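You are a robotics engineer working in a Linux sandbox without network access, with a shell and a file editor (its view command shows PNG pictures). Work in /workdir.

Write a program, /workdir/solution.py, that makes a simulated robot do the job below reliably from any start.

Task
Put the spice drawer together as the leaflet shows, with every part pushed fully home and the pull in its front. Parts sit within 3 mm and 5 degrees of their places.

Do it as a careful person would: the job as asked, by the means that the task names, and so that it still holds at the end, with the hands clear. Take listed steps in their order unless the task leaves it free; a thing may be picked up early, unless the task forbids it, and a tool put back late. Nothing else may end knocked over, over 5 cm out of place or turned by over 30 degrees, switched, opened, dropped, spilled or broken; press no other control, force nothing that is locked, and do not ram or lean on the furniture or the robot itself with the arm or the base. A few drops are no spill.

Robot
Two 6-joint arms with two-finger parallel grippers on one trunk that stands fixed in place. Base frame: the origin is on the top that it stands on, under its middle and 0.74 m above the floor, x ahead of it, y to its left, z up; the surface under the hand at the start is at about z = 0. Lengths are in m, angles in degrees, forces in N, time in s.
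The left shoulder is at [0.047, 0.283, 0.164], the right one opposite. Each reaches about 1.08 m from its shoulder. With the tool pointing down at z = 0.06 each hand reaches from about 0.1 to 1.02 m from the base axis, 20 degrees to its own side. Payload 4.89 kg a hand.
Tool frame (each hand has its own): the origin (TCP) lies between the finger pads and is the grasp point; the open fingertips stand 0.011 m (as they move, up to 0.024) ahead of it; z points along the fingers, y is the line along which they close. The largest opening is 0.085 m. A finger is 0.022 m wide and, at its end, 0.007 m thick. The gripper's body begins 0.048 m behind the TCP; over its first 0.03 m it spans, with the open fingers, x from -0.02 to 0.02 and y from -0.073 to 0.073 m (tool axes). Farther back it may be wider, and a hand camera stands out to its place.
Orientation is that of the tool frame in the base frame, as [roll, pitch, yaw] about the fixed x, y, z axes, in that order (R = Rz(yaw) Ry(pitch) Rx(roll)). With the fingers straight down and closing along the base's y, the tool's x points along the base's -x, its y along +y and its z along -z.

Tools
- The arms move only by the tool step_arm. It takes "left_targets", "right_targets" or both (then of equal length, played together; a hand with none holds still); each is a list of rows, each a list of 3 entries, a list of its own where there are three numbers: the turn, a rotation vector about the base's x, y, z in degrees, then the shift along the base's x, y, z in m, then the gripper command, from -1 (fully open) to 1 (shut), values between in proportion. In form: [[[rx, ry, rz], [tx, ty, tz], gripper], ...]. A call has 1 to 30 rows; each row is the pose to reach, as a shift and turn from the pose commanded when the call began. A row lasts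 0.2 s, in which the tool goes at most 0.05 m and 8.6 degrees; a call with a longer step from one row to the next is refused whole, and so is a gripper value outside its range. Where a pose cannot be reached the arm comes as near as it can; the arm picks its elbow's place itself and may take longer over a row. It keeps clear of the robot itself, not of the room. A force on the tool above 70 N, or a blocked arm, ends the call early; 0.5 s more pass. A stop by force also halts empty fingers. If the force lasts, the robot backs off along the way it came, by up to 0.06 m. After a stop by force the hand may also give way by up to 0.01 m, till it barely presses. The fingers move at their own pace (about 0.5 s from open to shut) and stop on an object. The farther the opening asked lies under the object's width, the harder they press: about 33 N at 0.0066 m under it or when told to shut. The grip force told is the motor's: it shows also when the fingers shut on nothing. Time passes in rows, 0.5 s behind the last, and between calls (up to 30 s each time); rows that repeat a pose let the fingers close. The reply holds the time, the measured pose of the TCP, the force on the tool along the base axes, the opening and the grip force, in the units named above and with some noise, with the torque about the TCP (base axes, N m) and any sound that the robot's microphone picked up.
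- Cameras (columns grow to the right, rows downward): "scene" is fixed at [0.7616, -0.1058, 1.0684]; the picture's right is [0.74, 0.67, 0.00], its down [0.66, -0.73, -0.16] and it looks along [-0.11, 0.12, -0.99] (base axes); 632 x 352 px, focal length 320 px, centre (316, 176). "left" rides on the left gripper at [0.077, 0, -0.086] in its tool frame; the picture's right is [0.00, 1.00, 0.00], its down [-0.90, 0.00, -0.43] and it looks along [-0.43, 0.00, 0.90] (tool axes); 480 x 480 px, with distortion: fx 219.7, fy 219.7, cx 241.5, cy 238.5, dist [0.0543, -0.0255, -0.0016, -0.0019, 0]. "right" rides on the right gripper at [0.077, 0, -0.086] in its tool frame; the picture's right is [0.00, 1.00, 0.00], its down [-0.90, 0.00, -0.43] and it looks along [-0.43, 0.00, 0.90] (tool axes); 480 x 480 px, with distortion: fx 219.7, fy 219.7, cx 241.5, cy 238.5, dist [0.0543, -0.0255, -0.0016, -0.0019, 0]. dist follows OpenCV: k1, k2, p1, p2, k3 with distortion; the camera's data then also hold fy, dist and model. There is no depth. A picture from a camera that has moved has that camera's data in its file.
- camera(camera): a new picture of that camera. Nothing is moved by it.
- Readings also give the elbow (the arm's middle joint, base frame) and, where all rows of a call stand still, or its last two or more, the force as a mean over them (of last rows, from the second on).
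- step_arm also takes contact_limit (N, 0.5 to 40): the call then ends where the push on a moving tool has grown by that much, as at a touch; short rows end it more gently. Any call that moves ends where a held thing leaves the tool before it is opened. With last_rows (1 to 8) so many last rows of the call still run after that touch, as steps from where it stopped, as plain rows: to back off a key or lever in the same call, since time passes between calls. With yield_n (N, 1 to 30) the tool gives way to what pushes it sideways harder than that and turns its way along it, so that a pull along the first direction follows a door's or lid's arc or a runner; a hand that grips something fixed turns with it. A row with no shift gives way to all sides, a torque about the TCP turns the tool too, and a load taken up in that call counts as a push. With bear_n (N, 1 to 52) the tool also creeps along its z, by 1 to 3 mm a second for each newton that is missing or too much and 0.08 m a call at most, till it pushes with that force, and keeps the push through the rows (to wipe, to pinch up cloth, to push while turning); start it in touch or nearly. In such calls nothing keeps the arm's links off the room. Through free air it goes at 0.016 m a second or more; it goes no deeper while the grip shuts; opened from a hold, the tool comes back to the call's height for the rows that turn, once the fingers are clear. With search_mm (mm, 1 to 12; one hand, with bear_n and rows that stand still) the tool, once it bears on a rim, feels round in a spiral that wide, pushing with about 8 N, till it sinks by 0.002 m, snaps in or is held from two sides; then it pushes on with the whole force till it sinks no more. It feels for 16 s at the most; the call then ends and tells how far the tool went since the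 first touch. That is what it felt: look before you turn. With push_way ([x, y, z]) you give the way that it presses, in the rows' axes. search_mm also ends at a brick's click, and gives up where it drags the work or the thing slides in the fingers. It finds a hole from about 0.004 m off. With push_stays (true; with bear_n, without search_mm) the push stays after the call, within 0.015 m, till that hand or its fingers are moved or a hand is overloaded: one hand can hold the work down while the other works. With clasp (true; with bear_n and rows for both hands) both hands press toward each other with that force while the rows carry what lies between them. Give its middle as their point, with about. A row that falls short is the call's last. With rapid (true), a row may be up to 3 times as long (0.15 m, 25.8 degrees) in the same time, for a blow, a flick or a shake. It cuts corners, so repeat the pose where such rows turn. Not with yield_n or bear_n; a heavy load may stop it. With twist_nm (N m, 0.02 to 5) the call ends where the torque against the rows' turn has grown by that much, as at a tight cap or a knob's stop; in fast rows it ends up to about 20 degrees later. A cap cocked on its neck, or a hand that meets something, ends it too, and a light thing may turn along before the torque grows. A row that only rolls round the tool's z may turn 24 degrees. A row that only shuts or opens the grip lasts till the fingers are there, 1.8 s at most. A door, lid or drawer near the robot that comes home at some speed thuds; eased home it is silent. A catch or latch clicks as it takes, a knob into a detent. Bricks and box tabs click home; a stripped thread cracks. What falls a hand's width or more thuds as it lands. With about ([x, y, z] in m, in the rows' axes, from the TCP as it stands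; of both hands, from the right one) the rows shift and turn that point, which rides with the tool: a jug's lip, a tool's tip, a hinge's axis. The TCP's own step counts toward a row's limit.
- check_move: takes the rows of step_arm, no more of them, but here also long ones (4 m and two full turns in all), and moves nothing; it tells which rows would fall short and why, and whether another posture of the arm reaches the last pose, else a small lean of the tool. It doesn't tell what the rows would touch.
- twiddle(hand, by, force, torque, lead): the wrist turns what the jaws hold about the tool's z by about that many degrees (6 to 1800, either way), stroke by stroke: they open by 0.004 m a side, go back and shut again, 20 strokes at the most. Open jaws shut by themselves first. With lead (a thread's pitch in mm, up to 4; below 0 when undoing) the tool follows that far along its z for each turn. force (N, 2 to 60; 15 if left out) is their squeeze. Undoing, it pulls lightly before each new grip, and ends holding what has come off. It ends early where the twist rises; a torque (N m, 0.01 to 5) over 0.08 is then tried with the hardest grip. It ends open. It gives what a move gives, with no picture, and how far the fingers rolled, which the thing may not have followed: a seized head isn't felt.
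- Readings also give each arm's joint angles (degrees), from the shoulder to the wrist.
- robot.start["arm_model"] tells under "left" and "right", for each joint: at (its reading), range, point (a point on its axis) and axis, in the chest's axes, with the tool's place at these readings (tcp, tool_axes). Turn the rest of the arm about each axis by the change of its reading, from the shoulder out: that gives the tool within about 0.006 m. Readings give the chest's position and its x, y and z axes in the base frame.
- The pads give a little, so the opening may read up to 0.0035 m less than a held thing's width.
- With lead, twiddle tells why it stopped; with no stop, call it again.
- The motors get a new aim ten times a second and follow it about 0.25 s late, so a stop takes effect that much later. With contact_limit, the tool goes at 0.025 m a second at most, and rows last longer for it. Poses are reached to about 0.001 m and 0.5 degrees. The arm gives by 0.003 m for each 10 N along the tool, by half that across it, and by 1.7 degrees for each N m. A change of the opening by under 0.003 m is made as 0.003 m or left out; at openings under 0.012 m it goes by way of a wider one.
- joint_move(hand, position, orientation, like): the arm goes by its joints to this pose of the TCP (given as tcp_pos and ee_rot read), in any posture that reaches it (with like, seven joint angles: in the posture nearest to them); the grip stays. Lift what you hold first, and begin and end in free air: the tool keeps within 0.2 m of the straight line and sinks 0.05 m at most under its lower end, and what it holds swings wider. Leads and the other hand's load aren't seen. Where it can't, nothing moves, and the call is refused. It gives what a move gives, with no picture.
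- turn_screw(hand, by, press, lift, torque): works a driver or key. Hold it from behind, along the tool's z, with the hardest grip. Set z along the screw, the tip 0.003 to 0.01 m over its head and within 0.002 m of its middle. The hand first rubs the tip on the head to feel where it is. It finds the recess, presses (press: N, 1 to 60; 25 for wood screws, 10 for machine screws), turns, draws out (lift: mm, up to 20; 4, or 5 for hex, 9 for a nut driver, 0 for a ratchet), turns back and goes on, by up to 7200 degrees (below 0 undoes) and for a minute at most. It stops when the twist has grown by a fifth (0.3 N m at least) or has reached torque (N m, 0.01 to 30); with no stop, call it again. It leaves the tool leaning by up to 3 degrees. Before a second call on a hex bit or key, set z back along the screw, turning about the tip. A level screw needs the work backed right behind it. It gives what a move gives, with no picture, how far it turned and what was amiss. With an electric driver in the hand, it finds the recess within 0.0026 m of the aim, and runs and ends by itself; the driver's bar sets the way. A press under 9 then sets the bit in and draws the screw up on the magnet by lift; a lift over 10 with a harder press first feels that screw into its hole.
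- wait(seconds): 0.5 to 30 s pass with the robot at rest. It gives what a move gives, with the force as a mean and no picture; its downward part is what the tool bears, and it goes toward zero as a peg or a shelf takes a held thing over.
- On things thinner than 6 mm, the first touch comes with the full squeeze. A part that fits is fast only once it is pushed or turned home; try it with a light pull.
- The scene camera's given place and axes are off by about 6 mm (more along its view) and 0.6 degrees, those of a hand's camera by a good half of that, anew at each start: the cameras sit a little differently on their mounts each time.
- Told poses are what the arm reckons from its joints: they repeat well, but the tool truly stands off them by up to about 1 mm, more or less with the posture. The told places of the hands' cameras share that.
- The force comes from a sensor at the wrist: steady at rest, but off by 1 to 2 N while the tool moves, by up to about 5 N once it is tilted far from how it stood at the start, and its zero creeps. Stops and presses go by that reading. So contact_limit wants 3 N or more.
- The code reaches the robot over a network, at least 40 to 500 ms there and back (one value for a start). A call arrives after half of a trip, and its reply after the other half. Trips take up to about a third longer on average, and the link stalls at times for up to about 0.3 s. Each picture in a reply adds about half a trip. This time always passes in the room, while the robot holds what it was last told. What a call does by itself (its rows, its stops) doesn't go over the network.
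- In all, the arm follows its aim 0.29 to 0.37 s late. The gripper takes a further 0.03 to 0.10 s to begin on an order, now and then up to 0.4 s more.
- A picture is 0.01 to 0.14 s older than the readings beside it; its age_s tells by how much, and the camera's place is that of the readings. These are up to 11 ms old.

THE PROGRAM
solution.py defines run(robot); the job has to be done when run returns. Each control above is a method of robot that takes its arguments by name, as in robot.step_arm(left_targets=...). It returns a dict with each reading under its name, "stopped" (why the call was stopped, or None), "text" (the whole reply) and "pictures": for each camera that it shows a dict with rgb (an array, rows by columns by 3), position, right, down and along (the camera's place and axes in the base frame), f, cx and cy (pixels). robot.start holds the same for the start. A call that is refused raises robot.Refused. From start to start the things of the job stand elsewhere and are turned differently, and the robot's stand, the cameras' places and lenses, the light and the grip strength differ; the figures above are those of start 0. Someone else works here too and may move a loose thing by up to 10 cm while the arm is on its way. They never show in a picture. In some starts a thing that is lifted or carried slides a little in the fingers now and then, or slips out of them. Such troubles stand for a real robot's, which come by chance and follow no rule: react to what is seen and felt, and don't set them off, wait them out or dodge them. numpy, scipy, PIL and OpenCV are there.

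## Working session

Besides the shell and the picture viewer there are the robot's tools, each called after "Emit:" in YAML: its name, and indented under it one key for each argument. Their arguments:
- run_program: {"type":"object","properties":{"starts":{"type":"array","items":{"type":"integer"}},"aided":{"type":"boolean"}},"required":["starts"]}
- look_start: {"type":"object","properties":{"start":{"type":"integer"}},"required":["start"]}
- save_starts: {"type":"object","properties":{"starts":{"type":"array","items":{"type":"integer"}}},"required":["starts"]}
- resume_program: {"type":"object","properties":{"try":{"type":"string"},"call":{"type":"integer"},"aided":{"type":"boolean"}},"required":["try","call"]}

Start 0 reads:
clock: 0.0
left_tcp_pos: [0.6505, 0.231, 0.2895]
left_ee_rot: [180.0, 0.0, 180.0]
left_contact_force: [0.0, 0.0, 0.0]
left_wrist_torque: [0.0, 0.0, 0.0]
left_gripper_width: 0.0852
left_grip_force: 0.0
left_joint angles: [5.3, 15.8, 0.0, 80.3, 96.1, 90.0, 5.3]
left_elbow: [0.174, 0.402, 0.573]
right_tcp_pos: [0.5134, -0.2257, 0.2873]
right_ee_rot: [180.0, 0.0, 180.0]
right_contact_force: [0.0, 0.0, 0.0]
right_wrist_torque: [0.0, 0.0, 0.0]
right_gripper_width: 0.0852
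right_grip_force: 0.1
right_joint angles: [7.4, -1.7, 0.0, 100.4, 98.8, 90.0, 7.4]
right_elbow: [0.047, -0.415, 0.5891]
chest position: [-0.0001, -0.0001, 0.1639]
chest axes: [[1.0, 0.0, 0.0], [0.0, 1.0, 0.0], [0.0, 0.0, 1.0]]
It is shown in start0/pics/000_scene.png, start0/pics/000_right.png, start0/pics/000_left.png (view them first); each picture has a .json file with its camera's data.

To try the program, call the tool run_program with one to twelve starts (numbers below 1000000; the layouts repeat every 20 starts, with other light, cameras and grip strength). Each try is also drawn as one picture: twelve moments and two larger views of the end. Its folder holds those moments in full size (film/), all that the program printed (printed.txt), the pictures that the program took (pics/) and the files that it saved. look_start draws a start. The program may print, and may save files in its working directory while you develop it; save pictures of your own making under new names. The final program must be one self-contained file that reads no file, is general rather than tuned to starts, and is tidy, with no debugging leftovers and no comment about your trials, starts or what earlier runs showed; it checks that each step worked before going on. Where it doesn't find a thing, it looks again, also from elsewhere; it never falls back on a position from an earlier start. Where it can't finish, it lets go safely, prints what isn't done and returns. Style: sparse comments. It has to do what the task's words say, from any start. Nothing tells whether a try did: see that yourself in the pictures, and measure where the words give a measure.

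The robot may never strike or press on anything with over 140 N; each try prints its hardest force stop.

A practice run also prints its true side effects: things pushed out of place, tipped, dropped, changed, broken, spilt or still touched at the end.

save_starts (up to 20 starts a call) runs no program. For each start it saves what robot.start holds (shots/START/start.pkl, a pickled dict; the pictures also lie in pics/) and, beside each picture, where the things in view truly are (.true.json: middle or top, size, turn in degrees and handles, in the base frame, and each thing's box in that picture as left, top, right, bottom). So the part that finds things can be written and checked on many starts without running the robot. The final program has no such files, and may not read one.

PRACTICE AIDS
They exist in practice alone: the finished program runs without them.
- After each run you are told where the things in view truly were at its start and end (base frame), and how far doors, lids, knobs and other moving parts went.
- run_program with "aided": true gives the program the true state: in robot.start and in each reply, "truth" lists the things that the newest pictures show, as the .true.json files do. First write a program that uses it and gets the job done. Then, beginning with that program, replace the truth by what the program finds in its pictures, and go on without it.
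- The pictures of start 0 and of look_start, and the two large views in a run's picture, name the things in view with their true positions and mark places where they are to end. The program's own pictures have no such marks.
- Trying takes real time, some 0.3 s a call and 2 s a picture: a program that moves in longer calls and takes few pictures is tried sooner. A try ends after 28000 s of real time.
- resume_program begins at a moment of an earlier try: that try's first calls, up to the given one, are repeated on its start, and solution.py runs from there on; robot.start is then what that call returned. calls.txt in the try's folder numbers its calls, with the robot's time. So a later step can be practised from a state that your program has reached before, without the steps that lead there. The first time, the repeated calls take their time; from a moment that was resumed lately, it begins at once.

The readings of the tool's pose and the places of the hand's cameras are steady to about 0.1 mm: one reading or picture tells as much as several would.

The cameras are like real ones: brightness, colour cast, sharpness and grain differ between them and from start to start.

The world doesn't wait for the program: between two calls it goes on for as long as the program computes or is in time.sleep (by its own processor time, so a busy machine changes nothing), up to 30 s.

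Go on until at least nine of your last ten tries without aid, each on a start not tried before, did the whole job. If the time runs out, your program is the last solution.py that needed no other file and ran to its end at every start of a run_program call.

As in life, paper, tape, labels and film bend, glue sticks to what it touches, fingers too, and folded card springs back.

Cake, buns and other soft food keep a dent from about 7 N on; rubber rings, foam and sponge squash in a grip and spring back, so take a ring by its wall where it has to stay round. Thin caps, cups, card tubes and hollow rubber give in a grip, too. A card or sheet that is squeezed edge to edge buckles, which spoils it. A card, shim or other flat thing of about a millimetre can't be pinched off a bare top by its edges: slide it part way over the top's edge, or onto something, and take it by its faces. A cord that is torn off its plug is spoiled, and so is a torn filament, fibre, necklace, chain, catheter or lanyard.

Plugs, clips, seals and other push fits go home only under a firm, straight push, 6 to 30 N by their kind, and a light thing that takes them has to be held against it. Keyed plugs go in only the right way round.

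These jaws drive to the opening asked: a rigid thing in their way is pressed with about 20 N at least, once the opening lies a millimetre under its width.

```bash
cd /workdir; ls -laR . | head -50; cat start0/pics/*.json; nproc; free -g; python3 -V
```

```text
.:
total 16
drwxr-xr-x  4 agent agent 4096 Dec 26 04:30 .
drwxr-xr-x 22 root  root  4096 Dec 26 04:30 ..
drwxr-xr-x  2 agent agent 4096 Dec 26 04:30 pics
drwxr-xr-x  3 agent agent 4096 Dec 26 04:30 start0

./pics:
total 8
drwxr-xr-x 2 agent agent 4096 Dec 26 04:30 .
drwxr-xr-x 4 agent agent 4096 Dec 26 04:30 ..

./start0:
total 12
drwxr-xr-x 3 agent agent 4096 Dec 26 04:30 .
drwxr-xr-x 4 agent agent 4096 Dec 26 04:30 ..
drwxr-xr-x 2 agent agent 4096 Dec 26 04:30 pics

./start0/pics:
total 1048
drwxr-xr-x 2 agent agent   4096 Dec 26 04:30 .
drwxr-xr-x 3 agent agent   4096 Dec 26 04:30 ..
-rw-r--r-- 1 agent agent    276 Jan  1  1970 000_left.json
-rw-r--r-- 1 agent agent 322702 Jan  1  1970 000_left.png
-rw-r--r-- 1 agent agent    277 Jan  1  1970 000_right.json
-rw-r--r-- 1 agent agent 318159 Jan  1  1970 000_right.png
-rw-r--r-- 1 agent agent    197 Jan  1  1970 000_scene.json
-rw-r--r-- 1 agent agent 408652 Jan  1  1970 000_scene.png
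{"position": [0.5739, 0.2314, 0.3754], "right": [-0.0006, 1.0, -0.0012], "down": [0.9025, 0.001, 0.4306], "along": [0.4306, -0.0008, -0.9025], "f": 219.7, "cx": 241.5, "cy": 238.5, "fy": 219.7, "dist": [0.0543, -0.0255, -0.0016, -0.0019, 0], "model": "radial", "age_s": 0.034}{"position": [0.4375, -0.2247, 0.3736], "right": [0.0001, 1.0, -0.0006], "down": [0.9025, 0.0003, 0.4306], "along": [0.4306, -0.0005, -0.9025], "f": 219.7, "cx": 241.5, "cy": 238.5, "fy": 219.7, "dist": [0.0543, -0.0255, -0.0016, -0.0019, 0], "model": "radial", "age_s": 0.025}{"position": [0.7616, -0.1058, 1.0684], "right": [0.7439, 0.6683, 0.0], "down": [0.6596, -0.7343, -0.1602], "along": [-0.107, 0.1192, -0.9871], "f": 320.2, "cx": 316.0, "cy": 176.0, "age_s": 0.045}2
               total        used        free      shared  buff/cache   available
Mem:               3           0           3           0           0           3
Swap:              0           0           0
Python 3.13.15
```

View /workdir/start0/pics/000_scene.png

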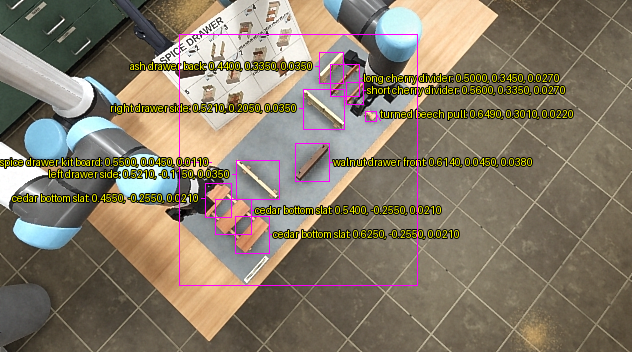

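View /workdir/start0/pics/000_right.png

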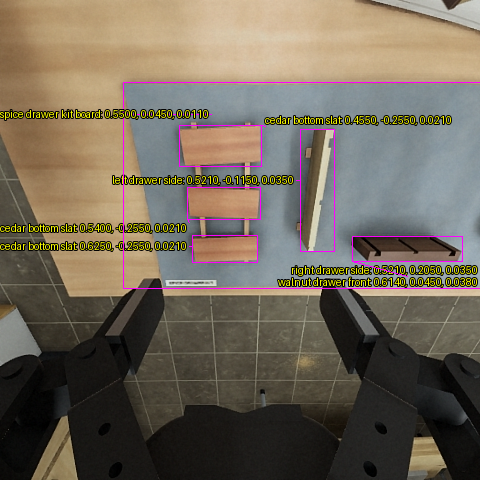

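View /workdir/start0/pics/000_left.png

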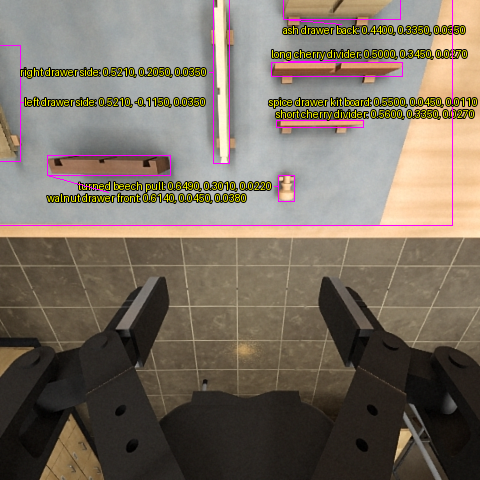

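Emit:
save_starts:
  starts: [0,1,2,3,4,5,6,7,8,9,10,11,12,13,14,15,16,17,18,19]

```text
shots/0: start.pkl, pics/000_scene.true.json, pics/000_right.true.json, pics/000_left.true.json
shots/1: start.pkl, pics/000_scene.true.json, pics/000_right.true.json, pics/000_left.true.json
shots/2: start.pkl, pics/000_scene.true.json, pics/000_right.true.json, pics/000_left.true.json
shots/3: start.pkl, pics/000_scene.true.json, pics/000_right.true.json, pics/000_left.true.json
shots/4: start.pkl, pics/000_scene.true.json, pics/000_right.true.json, pics/000_left.true.json
shots/5: start.pkl, pics/000_scene.true.json, pics/000_right.true.json, pics/000_left.true.json
shots/6: start.pkl, pics/000_scene.true.json, pics/000_right.true.json, pics/000_left.true.json
shots/7: start.pkl, pics/000_scene.true.json, pics/000_right.true.json, pics/000_left.true.json
shots/8: start.pkl, pics/000_scene.true.json, pics/000_right.true.json, pics/000_left.true.json
shots/9: start.pkl, pics/000_scene.true.json, pics/000_right.true.json, pics/000_left.true.json
shots/10: start.pkl, pics/000_scene.true.json, pics/000_right.true.json, pics/000_left.true.json
shots/11: start.pkl, pics/000_scene.true.json, pics/000_right.true.json, pics/000_left.true.json
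shots/12: start.pkl, pics/000_scene.true.json, pics/000_right.true.json, pics/000_left.true.json
shots/13: start.pkl, pics/000_scene.true.json, pics/000_right.true.json, pics/000_left.true.json
shots/14: start.pkl, pics/000_scene.true.json, pics/000_right.true.json, pics/000_left.true.json
shots/15: start.pkl, pics/000_scene.true.json, pics/000_right.true.json, pics/000_left.true.json
shots/16: start.pkl, pics/000_scene.true.json, pics/000_right.true.json, pics/000_left.true.json
shots/17: start.pkl, pics/000_scene.true.json, pics/000_right.true.json, pics/000_left.true.json
shots/18: start.pkl, pics/000_scene.true.json, pics/000_right.true.json, pics/000_left.true.json
shots/19: start.pkl, pics/000_scene.true.json, pics/000_right.true.json, pics/000_left.true.json
```

Emit:
look_start:
  start: 1

```text
clock: 0.0
left_tcp_pos: [0.5324, 0.177, 0.2842]
left_ee_rot: [-180.0, 0.0, -180.0]
left_contact_force: [0.0, 0.0, 0.0]
left_wrist_torque: [0.0, 0.0, 0.0]
left_gripper_width: 0.0852
left_grip_force: 0.1
left_joint angles: [12.6, 3.6, 0.0, 95.4, 99.1, 90.0, 12.6]
left_elbow: [0.085, 0.4071, 0.588]
right_tcp_pos: [0.6761, -0.3524, 0.2845]
right_ee_rot: [-179.8, 0.1, 180.0]
right_contact_force: [0.0, 0.0, 0.0]
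right_wrist_torque: [0.0, 0.0, 0.0]
right_gripper_width: 0.0852
right_grip_force: 0.1
right_joint angles: [-6.2, 15.8, 0.0, 81.0, 96.9, 90.1, -6.2]
right_elbow: [0.1761, -0.425, 0.5729]
chest position: [0.0001, 0.0001, 0.1639]
chest axes: [[1.0, 0.0, 0.0], [0.0, 1.0, 0.0], [0.0, 0.0, 1.0]]
pictures: runs/002_start1/pics/000_scene.png, runs/002_start1/pics/000_right.png, runs/002_start1/pics/000_left.png
```

```bash
cd /workdir; ls shots/0 shots/0/pics; cat shots/0/pics/000_scene.true.json; echo; python3 -c "
import pickle
s=pickle.load(open('shots/0/start.pkl','rb'))
for k,v in s.items():
    if k!='pictures': print(k,':',v)
for k,v in s['pictures'].items(): print(k,{a:(b.shape if a=='rgb' else b) for a,b in v.items()})
"
```

```text
shots/0:
pics
start.pkl

shots/0/pics:
000_left.json
000_left.png
000_left.true.json
000_right.json
000_right.png
000_right.true.json
000_scene.json
000_scene.png
000_scene.true.json
{"time_s": 0.0, "things": [{"name": "left drawer side", "centre": [0.521, -0.115, 0.035], "size": [0.01, 0.174, 0.052], "yaw": 90.0, "tilt": 0, "foot_top_z": [0.009, 0.061], "box": [236, 160, 279, 199]}, {"name": "right drawer side", "centre": [0.521, 0.205, 0.035], "size": [0.01, 0.174, 0.052], "yaw": 90.0, "tilt": 0, "foot_top_z": [0.009, 0.061], "box": [303, 89, 344, 129]}, {"name": "cedar bottom slat", "centre": [0.455, -0.255, 0.021], "size": [0.113, 0.048, 0.006], "yaw": 93.0, "tilt": 0, "foot_top_z": [0.018, 0.024], "box": [205, 183, 231, 217]}, {"name": "cedar bottom slat", "centre": [0.54, -0.255, 0.021], "size": [0.113, 0.048, 0.006], "yaw": 88.0, "tilt": 0, "foot_top_z": [0.018, 0.024], "box": [215, 199, 251, 234]}, {"name": "cedar bottom slat", "centre": [0.625, -0.255, 0.021], "size": [0.113, 0.048, 0.006], "yaw": 92.0, "tilt": 0, "foot_top_z": [0.018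, 0.024], "box": [235, 216, 269, 253]}, {"name": "ash drawer back", "centre": [0.44, 0.335, 0.035], "size": [0.112, 0.01, 0.052], "yaw": 90.0, "tilt": 0, "foot_top_z": [0.009, 0.061], "box": [319, 52, 343, 83]}, {"name": "long cherry divider", "centre": [0.5, 0.345, 0.027], "size": [0.152, 0.006, 0.036], "yaw": 90.0, "tilt": 0, "foot_top_z": [0.009, 0.045], "box": [330, 64, 359, 96]}, {"name": "short cherry divider", "centre": [0.56, 0.335, 0.027], "size": [0.109, 0.006, 0.036], "yaw": 90.0, "tilt": 0, "foot_top_z": [0.009, 0.045], "box": [346, 82, 363, 104]}, {"name": "turned beech pull", "centre": [0.649, 0.301, 0.022], "size": [0.026, 0.026, 0.038], "yaw": 90.0, "tilt": 90, "foot_top_z": [0.008, 0.036], "box": [365, 111, 376, 121]}, {"name": "walnut drawer front", "centre": [0.614, 0.045, 0.038], "size": [0.14, 0.018, 0.058], "yaw": 90.0, "tilt": 0, "foot_top_z": [0.009, 0.067], "box": [295, 143, 329, 181]}, {"name": "spice drawer kit board", "centre": [0.55, 0.045, 0.011], "size": [0.86, 0.34, 0.021], "yaw": 90.0, "tilt": 0, "foot_top_z": [0.0, 0.021], "box": [179, 34, 417, 285]}]}
stopped : None
text : clock: 0.0
left_tcp_pos: [0.6505, 0.231, 0.2895]
left_ee_rot: [180.0, 0.0, 180.0]
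left_contact_force: [0.0, 0.0, 0.0]
left_wrist_torque: [0.0, 0.0, 0.0]
left_gripper_width: 0.0852
left_grip_force: 0.0
left_joint angles: [5.3, 15.8, 0.0, 80.3, 96.1, 90.0, 5.3]
left_elbow: [0.174, 0.402, 0.573]
right_tcp_pos: [0.5134, -0.2257, 0.2873]
right_ee_rot: [180.0, 0.0, 180.0]
right_contact_force: [0.0, 0.0, 0.0]
right_wrist_torque: [0.0, 0.0, 0.0]
right_gripper_width: 0.0852
right_grip_force: 0.1
right_joint angles: [7.4, -1.7, 0.0, 100.4, 98.8, 90.0, 7.4]
right_elbow: [0.047, -0.415, 0.5891]
chest position: [-0.0001, -0.0001, 0.1639]
chest axes: [[1.0, 0.0, 0.0], [0.0, 1.0, 0.0], [0.0, 0.0, 1.0]]
clock : 0.0
left_tcp_pos : [0.6505, 0.231, 0.2895]
left_ee_rot : [180.0, 0.0, 180.0]
left_contact_force : [0.0, 0.0, 0.0]
left_wrist_torque : [0.0, 0.0, 0.0]
left_gripper_width : 0.0852
left_grip_force : 0.0
left_joint angles : [5.3, 15.8, 0.0, 80.3, 96.1, 90.0, 5.3]
left_elbow : [0.174, 0.402, 0.573]
right_tcp_pos : [0.5134, -0.2257, 0.2873]
right_ee_rot : [180.0, 0.0, 180.0]
right_contact_force : [0.0, 0.0, 0.0]
right_wrist_torque : [0.0, 0.0, 0.0]
right_gripper_width : 0.0852
right_grip_force : 0.1
right_joint angles : [7.4, -1.7, 0.0, 100.4, 98.8, 90.0, 7.4]
right_elbow : [0.047, -0.415, 0.5891]
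chest position : [-0.0001, -0.0001, 0.1639]
chest axes : [[1.0, 0.0, 0.0], [0.0, 1.0, 0.0], [0.0, 0.0, 1.0]]
arm_model : {'left': {'at': [5.26, 15.78, 0.0, 80.3, 96.1, 89.98, 5.29], 'range': [[-170.0, 170.0], [-95.0, 112.0], [0.0, 0.0], [2.0, 164.0], [-66.0, 273.0], [-170.0, 170.0], [-175.0, 175.0]], 'point': [[0.06, 0.42, 0.0], [0.0474, 0.2826, 0.0], [0.0474, 0.2826, 0.0], [0.1744, 0.4024, 0.409], [0.5626, 0.3667, 0.3675], [0.5509, 0.2403, 0.3675], [0.6506, 0.2311, 0.2675]], 'axis': [[0.0, 0.0, -1.0], [0.0916, 0.9958, 0.0], [0.0, 0.0, 0.0], [0.0916, 0.9958, 0.0], [-0.0916, -0.9958, 0.0], [0.9958, -0.0916, 0.0004], [-0.0004, 0.0004, 1.0]], 'slides': [False, False, False, False, False, False, False], 'tcp': [0.6506, 0.231, 0.1255], 'tool_axes': [[-1.0, -0.0005, -0.0004], [-0.0005, 1.0, -0.0004], [0.0004, -0.0004, -1.0]]}, 'right': {'at': [7.42, -1.7, 0.0, 100.43, 98.75, 89.98, 7.43], 'range': [[-170.0, 170.0], [-95.0, 112.0], [0.0, 0.0], [2.0, 164.0], [-66.0, 273.0], [-170.0, 170.0], [-175.0, 175.0]], 'point': [[0.06, -0.42, 0.0], [0.0422, -0.2832, 0.0], [0.0422, -0.2832, 0.0], [0.0466, -0.4147, 0.4248], [0.4308, -0.3647, 0.3653], [0.4144, -0.2387, 0.3653], [0.5136, -0.2258, 0.2654]], 'axis': [[0.0, 0.0, 1.0], [-0.1291, 0.9916, 0.0], [0.0, 0.0, 0.0], [-0.1291, 0.9916, 0.0], [0.1291, -0.9916, 0.0], [-0.9916, -0.1291, -0.0004], [0.0003, 0.0004, -1.0]], 'slides': [False, False, False, False, False, False, False], 'tcp': [0.5136, -0.2257, 0.1233], 'tool_axes': [[-1.0, 0.0002, -0.0003], [0.0002, 1.0, 0.0004], [0.0003, 0.0004, -1.0]]}}
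scene {'position': array([ 0.7616, -0.1058,  1.0684]), 'right': array([0.7439, 0.6683, 0.    ]), 'down': array([ 0.6596, -0.7343, -0.1602]), 'along': array([-0.107 ,  0.1192, -0.9871]), 'f': 320.2, 'cx': 316.0, 'cy': 176.0, 'age_s': 0.045, 'rgb': (352, 632, 3)}
right {'position': array([ 0.4375, -0.2247,  0.3736]), 'right': array([ 1.e-04,  1.e+00, -6.e-04]), 'down': array([9.025e-01, 3.000e-04, 4.306e-01]), 'along': array([ 4.306e-01, -5.000e-04, -9.025e-01]), 'f': 219.7, 'cx': 241.5, 'cy': 238.5, 'fy': 219.7, 'dist': array([ 0.0543, -0.0255, -0.0016, -0.0019,  0.    ]), 'model': 'radial', 'age_s': 0.025, 'rgb': (480, 480, 3)}
left {'position': array([0.5739, 0.2314, 0.3754]), 'right': array([-6.0e-04,  1.0e+00, -1.2e-03]), 'down': array([0.9025, 0.001 , 0.4306]), 'along': array([ 4.306e-01, -8.000e-04, -9.025e-01]), 'f': 219.7, 'cx': 241.5, 'cy': 238.5, 'fy': 219.7, 'dist': array([ 0.0543, -0.0255, -0.0016, -0.0019,  0.    ]), 'model': 'radial', 'age_s': 0.034, 'rgb': (480, 480, 3)}
```

View /workdir/runs/002_start1/pics/000_scene.png

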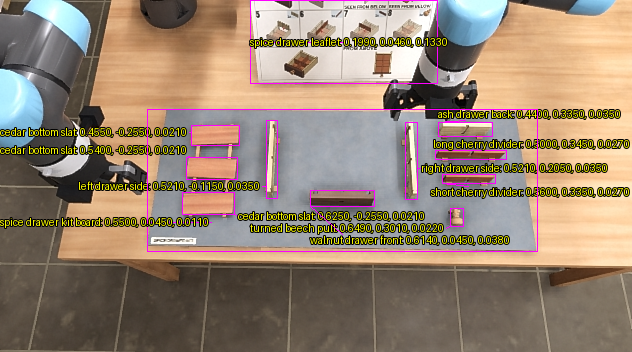

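```bash
cd /workdir; python3 -c "
import json,pickle
for i in range(20):
    s=pickle.load(open(f'shots/{i}/start.pkl','rb'))
    print('==',i,s['left_tcp_pos'],s['right_tcp_pos'],s['chest position'],s['pictures']['scene']['position'],s['pictures']['scene']['f'],s['pictures']['scene']['rgb'].shape,s['pictures']['left']['f'],s['pictures']['left']['rgb'].shape)
    d={}
    for c in ['scene','left','right']:
        for t in json.load(open(f'shots/{i}/pics/000_{c}.true.json'))['things']:
            d[(t['name'],tuple(t['centre']))]=t
    for k in sorted(d):
        t=d[k]
        if i<4 or t['name'] in ('spice drawer kit board','spice drawer leaflet','walnut drawer front','turned beech pull'): print('   ',t['name'],t['centre'],t['size'],t['yaw'],t['tilt'])
"
```

```text
== 0 [0.6505, 0.231, 0.2895] [0.5134, -0.2257, 0.2873] [-0.0001, -0.0001, 0.1639] [ 0.7616 -0.1058  1.0684] 320.2 (352, 632, 3) 219.7 (480, 480, 3)
    ash drawer back [0.44, 0.335, 0.035] [0.112, 0.01, 0.052] 90.0 0
    cedar bottom slat [0.455, -0.255, 0.021] [0.113, 0.048, 0.006] 93.0 0
    cedar bottom slat [0.54, -0.255, 0.021] [0.113, 0.048, 0.006] 88.0 0
    cedar bottom slat [0.625, -0.255, 0.021] [0.113, 0.048, 0.006] 92.0 0
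    left drawer side [0.521, -0.115, 0.035] [0.01, 0.174, 0.052] 90.0 0
    long cherry divider [0.5, 0.345, 0.027] [0.152, 0.006, 0.036] 90.0 0
    right drawer side [0.521, 0.205, 0.035] [0.01, 0.174, 0.052] 90.0 0
    short cherry divider [0.56, 0.335, 0.027] [0.109, 0.006, 0.036] 90.0 0
    spice drawer kit board [0.55, 0.045, 0.011] [0.86, 0.34, 0.021] 90.0 0
    turned beech pull [0.649, 0.301, 0.022] [0.026, 0.026, 0.038] 90.0 90
    walnut drawer front [0.614, 0.045, 0.038] [0.14, 0.018, 0.058] 90.0 0
== 1 [0.5324, 0.177, 0.2842] [0.6761, -0.3524, 0.2845] [0.0001, 0.0001, 0.1639] [0.9176 0.0031 1.0091] 451.5 (352, 632, 3) 219.7 (480, 480, 3)
    ash drawer back [0.44, 0.335, 0.035] [0.112, 0.01, 0.052] 90.0 0
    cedar bottom slat [0.455, -0.255, 0.021] [0.113, 0.048, 0.006] 93.0 0
    cedar bottom slat [0.54, -0.255, 0.021] [0.113, 0.048, 0.006] 88.0 0
    cedar bottom slat [0.625, -0.255, 0.021] [0.113, 0.048, 0.006] 92.0 0
    left drawer side [0.521, -0.115, 0.035] [0.01, 0.174, 0.052] 90.0 0
    long cherry divider [0.5, 0.345, 0.027] [0.152, 0.006, 0.036] 90.0 0
    right drawer side [0.521, 0.205, 0.035] [0.01, 0.174, 0.052] 90.0 0
    short cherry divider [0.56, 0.335, 0.027] [0.109, 0.006, 0.036] 90.0 0
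    spice drawer kit board [0.55, 0.045, 0.011] [0.86, 0.34, 0.021] 90.0 0
    spice drawer leaflet [0.199, 0.046, 0.133] [0.42, 0.193, 0.265] 91.0 0
    turned beech pull [0.649, 0.301, 0.022] [0.026, 0.026, 0.038] 90.0 90
    walnut drawer front [0.614, 0.045, 0.038] [0.14, 0.018, 0.058] 90.0 0
== 2 [0.542, 0.1438, 0.3412] [0.4908, -0.2714, 0.3136] [0.0, -0.0, 0.1641] [0.8776 0.0041 1.04  ] 454.3 (352, 632, 3) 219.7 (480, 480, 3)
    ash drawer back [0.44, 0.285, 0.035] [0.112, 0.01, 0.052] 90.0 0
    cedar bottom slat [0.455, -0.305, 0.021] [0.113, 0.048, 0.006] 93.0 0
    cedar bottom slat [0.54, -0.305, 0.021] [0.113, 0.048, 0.006] 88.0 0
    cedar bottom slat [0.625, -0.305, 0.021] [0.113, 0.048, 0.006] 92.0 0
    left drawer side [0.521, -0.165, 0.035] [0.01, 0.174, 0.052] 90.0 0
    long cherry divider [0.5, 0.295, 0.027] [0.152, 0.006, 0.036] 90.0 0
    right drawer side [0.521, 0.155, 0.035] [0.01, 0.174, 0.052] 90.0 0
    short cherry divider [0.56, 0.285, 0.027] [0.109, 0.006, 0.036] 90.0 0
    spice drawer kit board [0.55, -0.005, 0.011] [0.86, 0.34, 0.021] 90.0 0
    spice drawer leaflet [0.203, -0.023, 0.133] [0.42, 0.193, 0.265] 90.0 0
    turned beech pull [0.649, 0.251, 0.022] [0.026, 0.026, 0.038] 90.0 90
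    walnut drawer front [0.614, -0.005, 0.038] [0.14, 0.018, 0.058] 90.0 0
== 3 [0.498, 0.2591, 0.3222] [0.5995, -0.189, 0.3202] [-0.0002, 0.0001, 0.1638] [1.0529 0.6888 0.6612] 483.6 (352, 632, 3) 219.7 (480, 480, 3)
    ash drawer back [0.44, 0.335, 0.035] [0.112, 0.01, 0.052] 90.0 0
    cedar bottom slat [0.455, -0.255, 0.021] [0.113, 0.048, 0.006] 93.0 0
    cedar bottom slat [0.54, -0.255, 0.021] [0.113, 0.048, 0.006] 88.0 0
    cedar bottom slat [0.625, -0.255, 0.021] [0.113, 0.048, 0.006] 92.0 0
    left drawer side [0.521, -0.115, 0.035] [0.01, 0.174, 0.052] 90.0 0
    long cherry divider [0.5, 0.345, 0.027] [0.152, 0.006, 0.036] 90.0 0
    right drawer side [0.521, 0.205, 0.035] [0.01, 0.174, 0.052] 90.0 0
    short cherry divider [0.56, 0.335, 0.027] [0.109, 0.006, 0.036] 90.0 0
    spice drawer kit board [0.55, 0.045, 0.011] [0.86, 0.34, 0.021] 90.0 0
    spice drawer leaflet [0.217, 0.027, 0.133] [0.42, 0.193, 0.265] 76.0 0
    turned beech pull [0.649, 0.301, 0.022] [0.026, 0.026, 0.038] 90.0 90
    walnut drawer front [0.614, 0.045, 0.038] [0.14, 0.018, 0.058] 90.0 0
== 4 [0.5989, 0.2015, 0.3446] [0.5345, -0.3535, 0.2919] [-0.0, 0.0, 0.1638] [ 0.74   -0.0998  1.0725] 344.2 (352, 632, 3) 219.7 (480, 480, 3)
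    spice drawer kit board [0.55, -0.055, 0.011] [0.86, 0.34, 0.021] 90.0 0
    turned beech pull [0.649, 0.201, 0.022] [0.026, 0.026, 0.038] 90.0 90
    walnut drawer front [0.614, -0.055, 0.038] [0.14, 0.018, 0.058] 90.0 0
== 5 [0.5539, 0.0889, 0.3084] [0.5282, -0.4054, 0.2737] [0.0001, 0.0001, 0.1642] [1.0328 0.0993 1.3373] 483.6 (352, 632, 3) 219.7 (480, 480, 3)
    spice drawer kit board [0.5, -0.055, 0.011] [0.86, 0.34, 0.021] 90.0 0
    spice drawer leaflet [0.188, 0.008, 0.133] [0.42, 0.193, 0.265] 87.0 0
    turned beech pull [0.599, 0.201, 0.022] [0.026, 0.026, 0.038] 90.0 90
    walnut drawer front [0.564, -0.055, 0.038] [0.14, 0.018, 0.058] 90.0 0
== 6 [0.6096, 0.2948, 0.2936] [0.4932, -0.2669, 0.3785] [0.0001, -0.0, 0.1639] [0.6501 0.061  1.0726] 363.5 (352, 632, 3) 219.7 (480, 480, 3)
    spice drawer leaflet [0.207, -0.239, 0.133] [0.42, 0.193, 0.265] 126.0 0
    turned beech pull [0.317, 0.248, 0.022] [0.026, 0.026, 0.038] 135.0 90
    walnut drawer front [0.473, 0.042, 0.038] [0.14, 0.018, 0.058] 135.0 0
== 7 [0.606, 0.2532, 0.2909] [0.5315, -0.1798, 0.335] [-0.0001, -0.0, 0.1641] [ 0.7384 -0.1407  1.0587] 311.2 (352, 632, 3) 219.7 (480, 480, 3)
    spice drawer kit board [0.55, 0.045, 0.011] [0.86, 0.34, 0.021] 90.0 0
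    spice drawer leaflet [0.235, 0.114, 0.133] [0.42, 0.193, 0.265] 85.0 0
    turned beech pull [0.649, 0.301, 0.022] [0.026, 0.026, 0.038] 90.0 90
    walnut drawer front [0.614, 0.045, 0.038] [0.14, 0.018, 0.058] 90.0 0
== 8 [0.5068, 0.241, 0.3244] [0.5198, -0.2105, 0.2974] [-0.0001, -0.0, 0.164] [ 1.0114 -0.065   1.3472] 483.6 (352, 632, 3) 219.7 (480, 480, 3)
    spice drawer kit board [0.55, 0.045, 0.011] [0.86, 0.34, 0.021] 90.0 0
    spice drawer leaflet [0.208, -0.018, 0.133] [0.42, 0.193, 0.265] 101.0 0
    turned beech pull [0.649, 0.301, 0.022] [0.026, 0.026, 0.038] 90.0 90
    walnut drawer front [0.614, 0.045, 0.038] [0.14, 0.018, 0.058] 90.0 0
== 9 [0.5704, 0.3197, 0.2784] [0.6765, -0.2701, 0.2729] [-0.0, 0.0, 0.1641] [0.9129 0.0873 1.0461] 483.6 (352, 632, 3) 219.7 (480, 480, 3)
    spice drawer kit board [0.55, 0.045, 0.011] [0.86, 0.34, 0.021] 90.0 0
    turned beech pull [0.649, 0.301, 0.022] [0.026, 0.026, 0.038] 90.0 90
    walnut drawer front [0.614, 0.045, 0.038] [0.14, 0.018, 0.058] 90.0 0
== 10 [0.5321, 0.1784, 0.348] [0.567, -0.1763, 0.3419] [0.0001, 0.0001, 0.1639] [0.8771 0.2231 1.0241] 449.6 (352, 632, 3) 219.7 (480, 480, 3)
    spice drawer kit board [0.55, 0.045, 0.011] [0.86, 0.34, 0.021] 90.0 0
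    spice drawer leaflet [0.229, 0.118, 0.133] [0.42, 0.193, 0.265] 98.0 0
    turned beech pull [0.649, 0.301, 0.022] [0.026, 0.026, 0.038] 90.0 90
    walnut drawer front [0.614, 0.045, 0.038] [0.14, 0.018, 0.058] 90.0 0
== 11 [0.5451, 0.1328, 0.3502] [0.4663, -0.3116, 0.3211] [-0.0002, -0.0001, 0.1641] [ 0.8839 -0.0278  1.0399] 466.5 (352, 632, 3) 219.7 (480, 480, 3)
    spice drawer kit board [0.55, -0.055, 0.011] [0.86, 0.34, 0.021] 90.0 0
    spice drawer leaflet [0.219, -0.03, 0.133] [0.42, 0.193, 0.265] 84.0 0
    turned beech pull [0.649, 0.201, 0.022] [0.026, 0.026, 0.038] 90.0 90
    walnut drawer front [0.614, -0.055, 0.038] [0.14, 0.018, 0.058] 90.0 0
== 12 [0.4414, 0.1748, 0.306] [0.6534, -0.282, 0.2718] [0.0, 0.0001, 0.1639] [0.9693 0.6735 0.6763] 469.0 (352, 632, 3) 219.7 (480, 480, 3)
    spice drawer kit board [0.5, 0.045, 0.011] [0.86, 0.34, 0.021] 90.0 0
    spice drawer leaflet [0.182, 0.109, 0.133] [0.42, 0.193, 0.265] 96.0 0
    turned beech pull [0.599, 0.301, 0.022] [0.026, 0.026, 0.038] 90.0 90
    walnut drawer front [0.564, 0.045, 0.038] [0.14, 0.018, 0.058] 90.0 0
== 13 [0.4985, 0.257, 0.3057] [0.5441, -0.1367, 0.323] [0.0002, 0.0001, 0.1639] [0.9366 0.1813 1.0378] 463.9 (352, 632, 3) 219.7 (480, 480, 3)
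    spice drawer kit board [0.55, 0.095, 0.011] [0.86, 0.34, 0.021] 90.0 0
    spice drawer leaflet [0.215, 0.003, 0.133] [0.42, 0.193, 0.265] 78.0 0
    turned beech pull [0.649, 0.351, 0.022] [0.026, 0.026, 0.038] 90.0 90
    walnut drawer front [0.614, 0.095, 0.038] [0.14, 0.018, 0.058] 90.0 0
== 14 [0.5713, 0.2045, 0.3493] [0.5868, -0.2004, 0.3275] [0.0, -0.0, 0.1639] [0.9168 0.1204 1.399 ] 483.6 (352, 632, 3) 219.7 (480, 480, 3)
    spice drawer kit board [0.55, 0.045, 0.011] [0.86, 0.34, 0.021] 90.0 0
    turned beech pull [0.649, 0.301, 0.022] [0.026, 0.026, 0.038] 90.0 90
    walnut drawer front [0.614, 0.045, 0.038] [0.14, 0.018, 0.058] 90.0 0
== 15 [0.5312, 0.1809, 0.2966] [0.5318, -0.1782, 0.3372] [0.0, 0.0001, 0.164] [ 0.8404 -0.0879  1.0408] 354.4 (352, 632, 3) 219.7 (480, 480, 3)
    spice drawer kit board [0.55, 0.045, 0.011] [0.86, 0.34, 0.021] 90.0 0
    spice drawer leaflet [0.209, 0.008, 0.133] [0.42, 0.193, 0.265] 88.0 0
    turned beech pull [0.649, 0.301, 0.022] [0.026, 0.026, 0.038] 90.0 90
    walnut drawer front [0.614, 0.045, 0.038] [0.14, 0.018, 0.058] 90.0 0
== 16 [0.5098, 0.2348, 0.3416] [0.5741, -0.2972, 0.3744] [-0.0001, 0.0, 0.1638] [0.8566 0.0045 1.0298] 389.8 (352, 632, 3) 219.7 (480, 480, 3)
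    spice drawer kit board [0.55, 0.045, 0.011] [0.86, 0.34, 0.021] 90.0 0
    spice drawer leaflet [0.208, 0.013, 0.133] [0.42, 0.193, 0.265] 105.0 0
    turned beech pull [0.649, 0.301, 0.022] [0.026, 0.026, 0.038] 90.0 90
    walnut drawer front [0.614, 0.045, 0.038] [0.14, 0.018, 0.058] 90.0 0
== 17 [0.534, 0.3276, 0.276] [0.5449, -0.1343, 0.3237] [0.0001, 0.0, 0.1639] [0.8497 0.1309 1.0533] 469.8 (352, 632, 3) 219.7 (480, 480, 3)
    spice drawer kit board [0.55, 0.095, 0.011] [0.86, 0.34, 0.021] 90.0 0
    spice drawer leaflet [0.227, 0.141, 0.133] [0.42, 0.193, 0.265] 83.0 0
    turned beech pull [0.649, 0.351, 0.022] [0.026, 0.026, 0.038] 90.0 90
    walnut drawer front [0.614, 0.095, 0.038] [0.14, 0.018, 0.058] 90.0 0
== 18 [0.5581, 0.2238, 0.3721] [0.5253, -0.1972, 0.3334] [-0.0, 0.0, 0.1641] [0.8789 0.1826 1.0197] 408.5 (352, 632, 3) 219.7 (480, 480, 3)
    spice drawer kit board [0.55, 0.045, 0.011] [0.86, 0.34, 0.021] 90.0 0
    spice drawer leaflet [0.207, -0.016, 0.133] [0.42, 0.193, 0.265] 86.0 0
    turned beech pull [0.649, 0.301, 0.022] [0.026, 0.026, 0.038] 90.0 90
    walnut drawer front [0.614, 0.045, 0.038] [0.14, 0.018, 0.058] 90.0 0
== 19 [0.5551, 0.0791, 0.3215] [0.2965, -0.2511, 0.3603] [-0.0001, -0.0, 0.164] [ 0.8589 -0.7233  0.8105] 414.5 (352, 632, 3) 219.7 (480, 480, 3)
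    spice drawer kit board [0.55, -0.105, 0.011] [0.86, 0.34, 0.021] 90.0 0
    spice drawer leaflet [0.204, -0.042, 0.133] [0.42, 0.193, 0.265] 77.0 0
    turned beech pull [0.649, 0.151, 0.022] [0.026, 0.026, 0.038] 90.0 90
    walnut drawer front [0.614, -0.105, 0.038] [0.14, 0.018, 0.058] 90.0 0
```

```bash
cd /workdir; mkdir -p v; python3 -c "
from PIL import Image
import pickle
W=Image.new('RGB',(640*3,400*4))
for k in range(12):
    s=pickle.load(open(f'shots/{k}/start.pkl','rb'))
    im=Image.fromarray(s['pictures']['scene']['rgb']); im.thumbnail((640,400))
    W.paste(im,(640*(k%3),400*(k//3)))
W.save('v/a.png')
"
```

```text
(no output)
```

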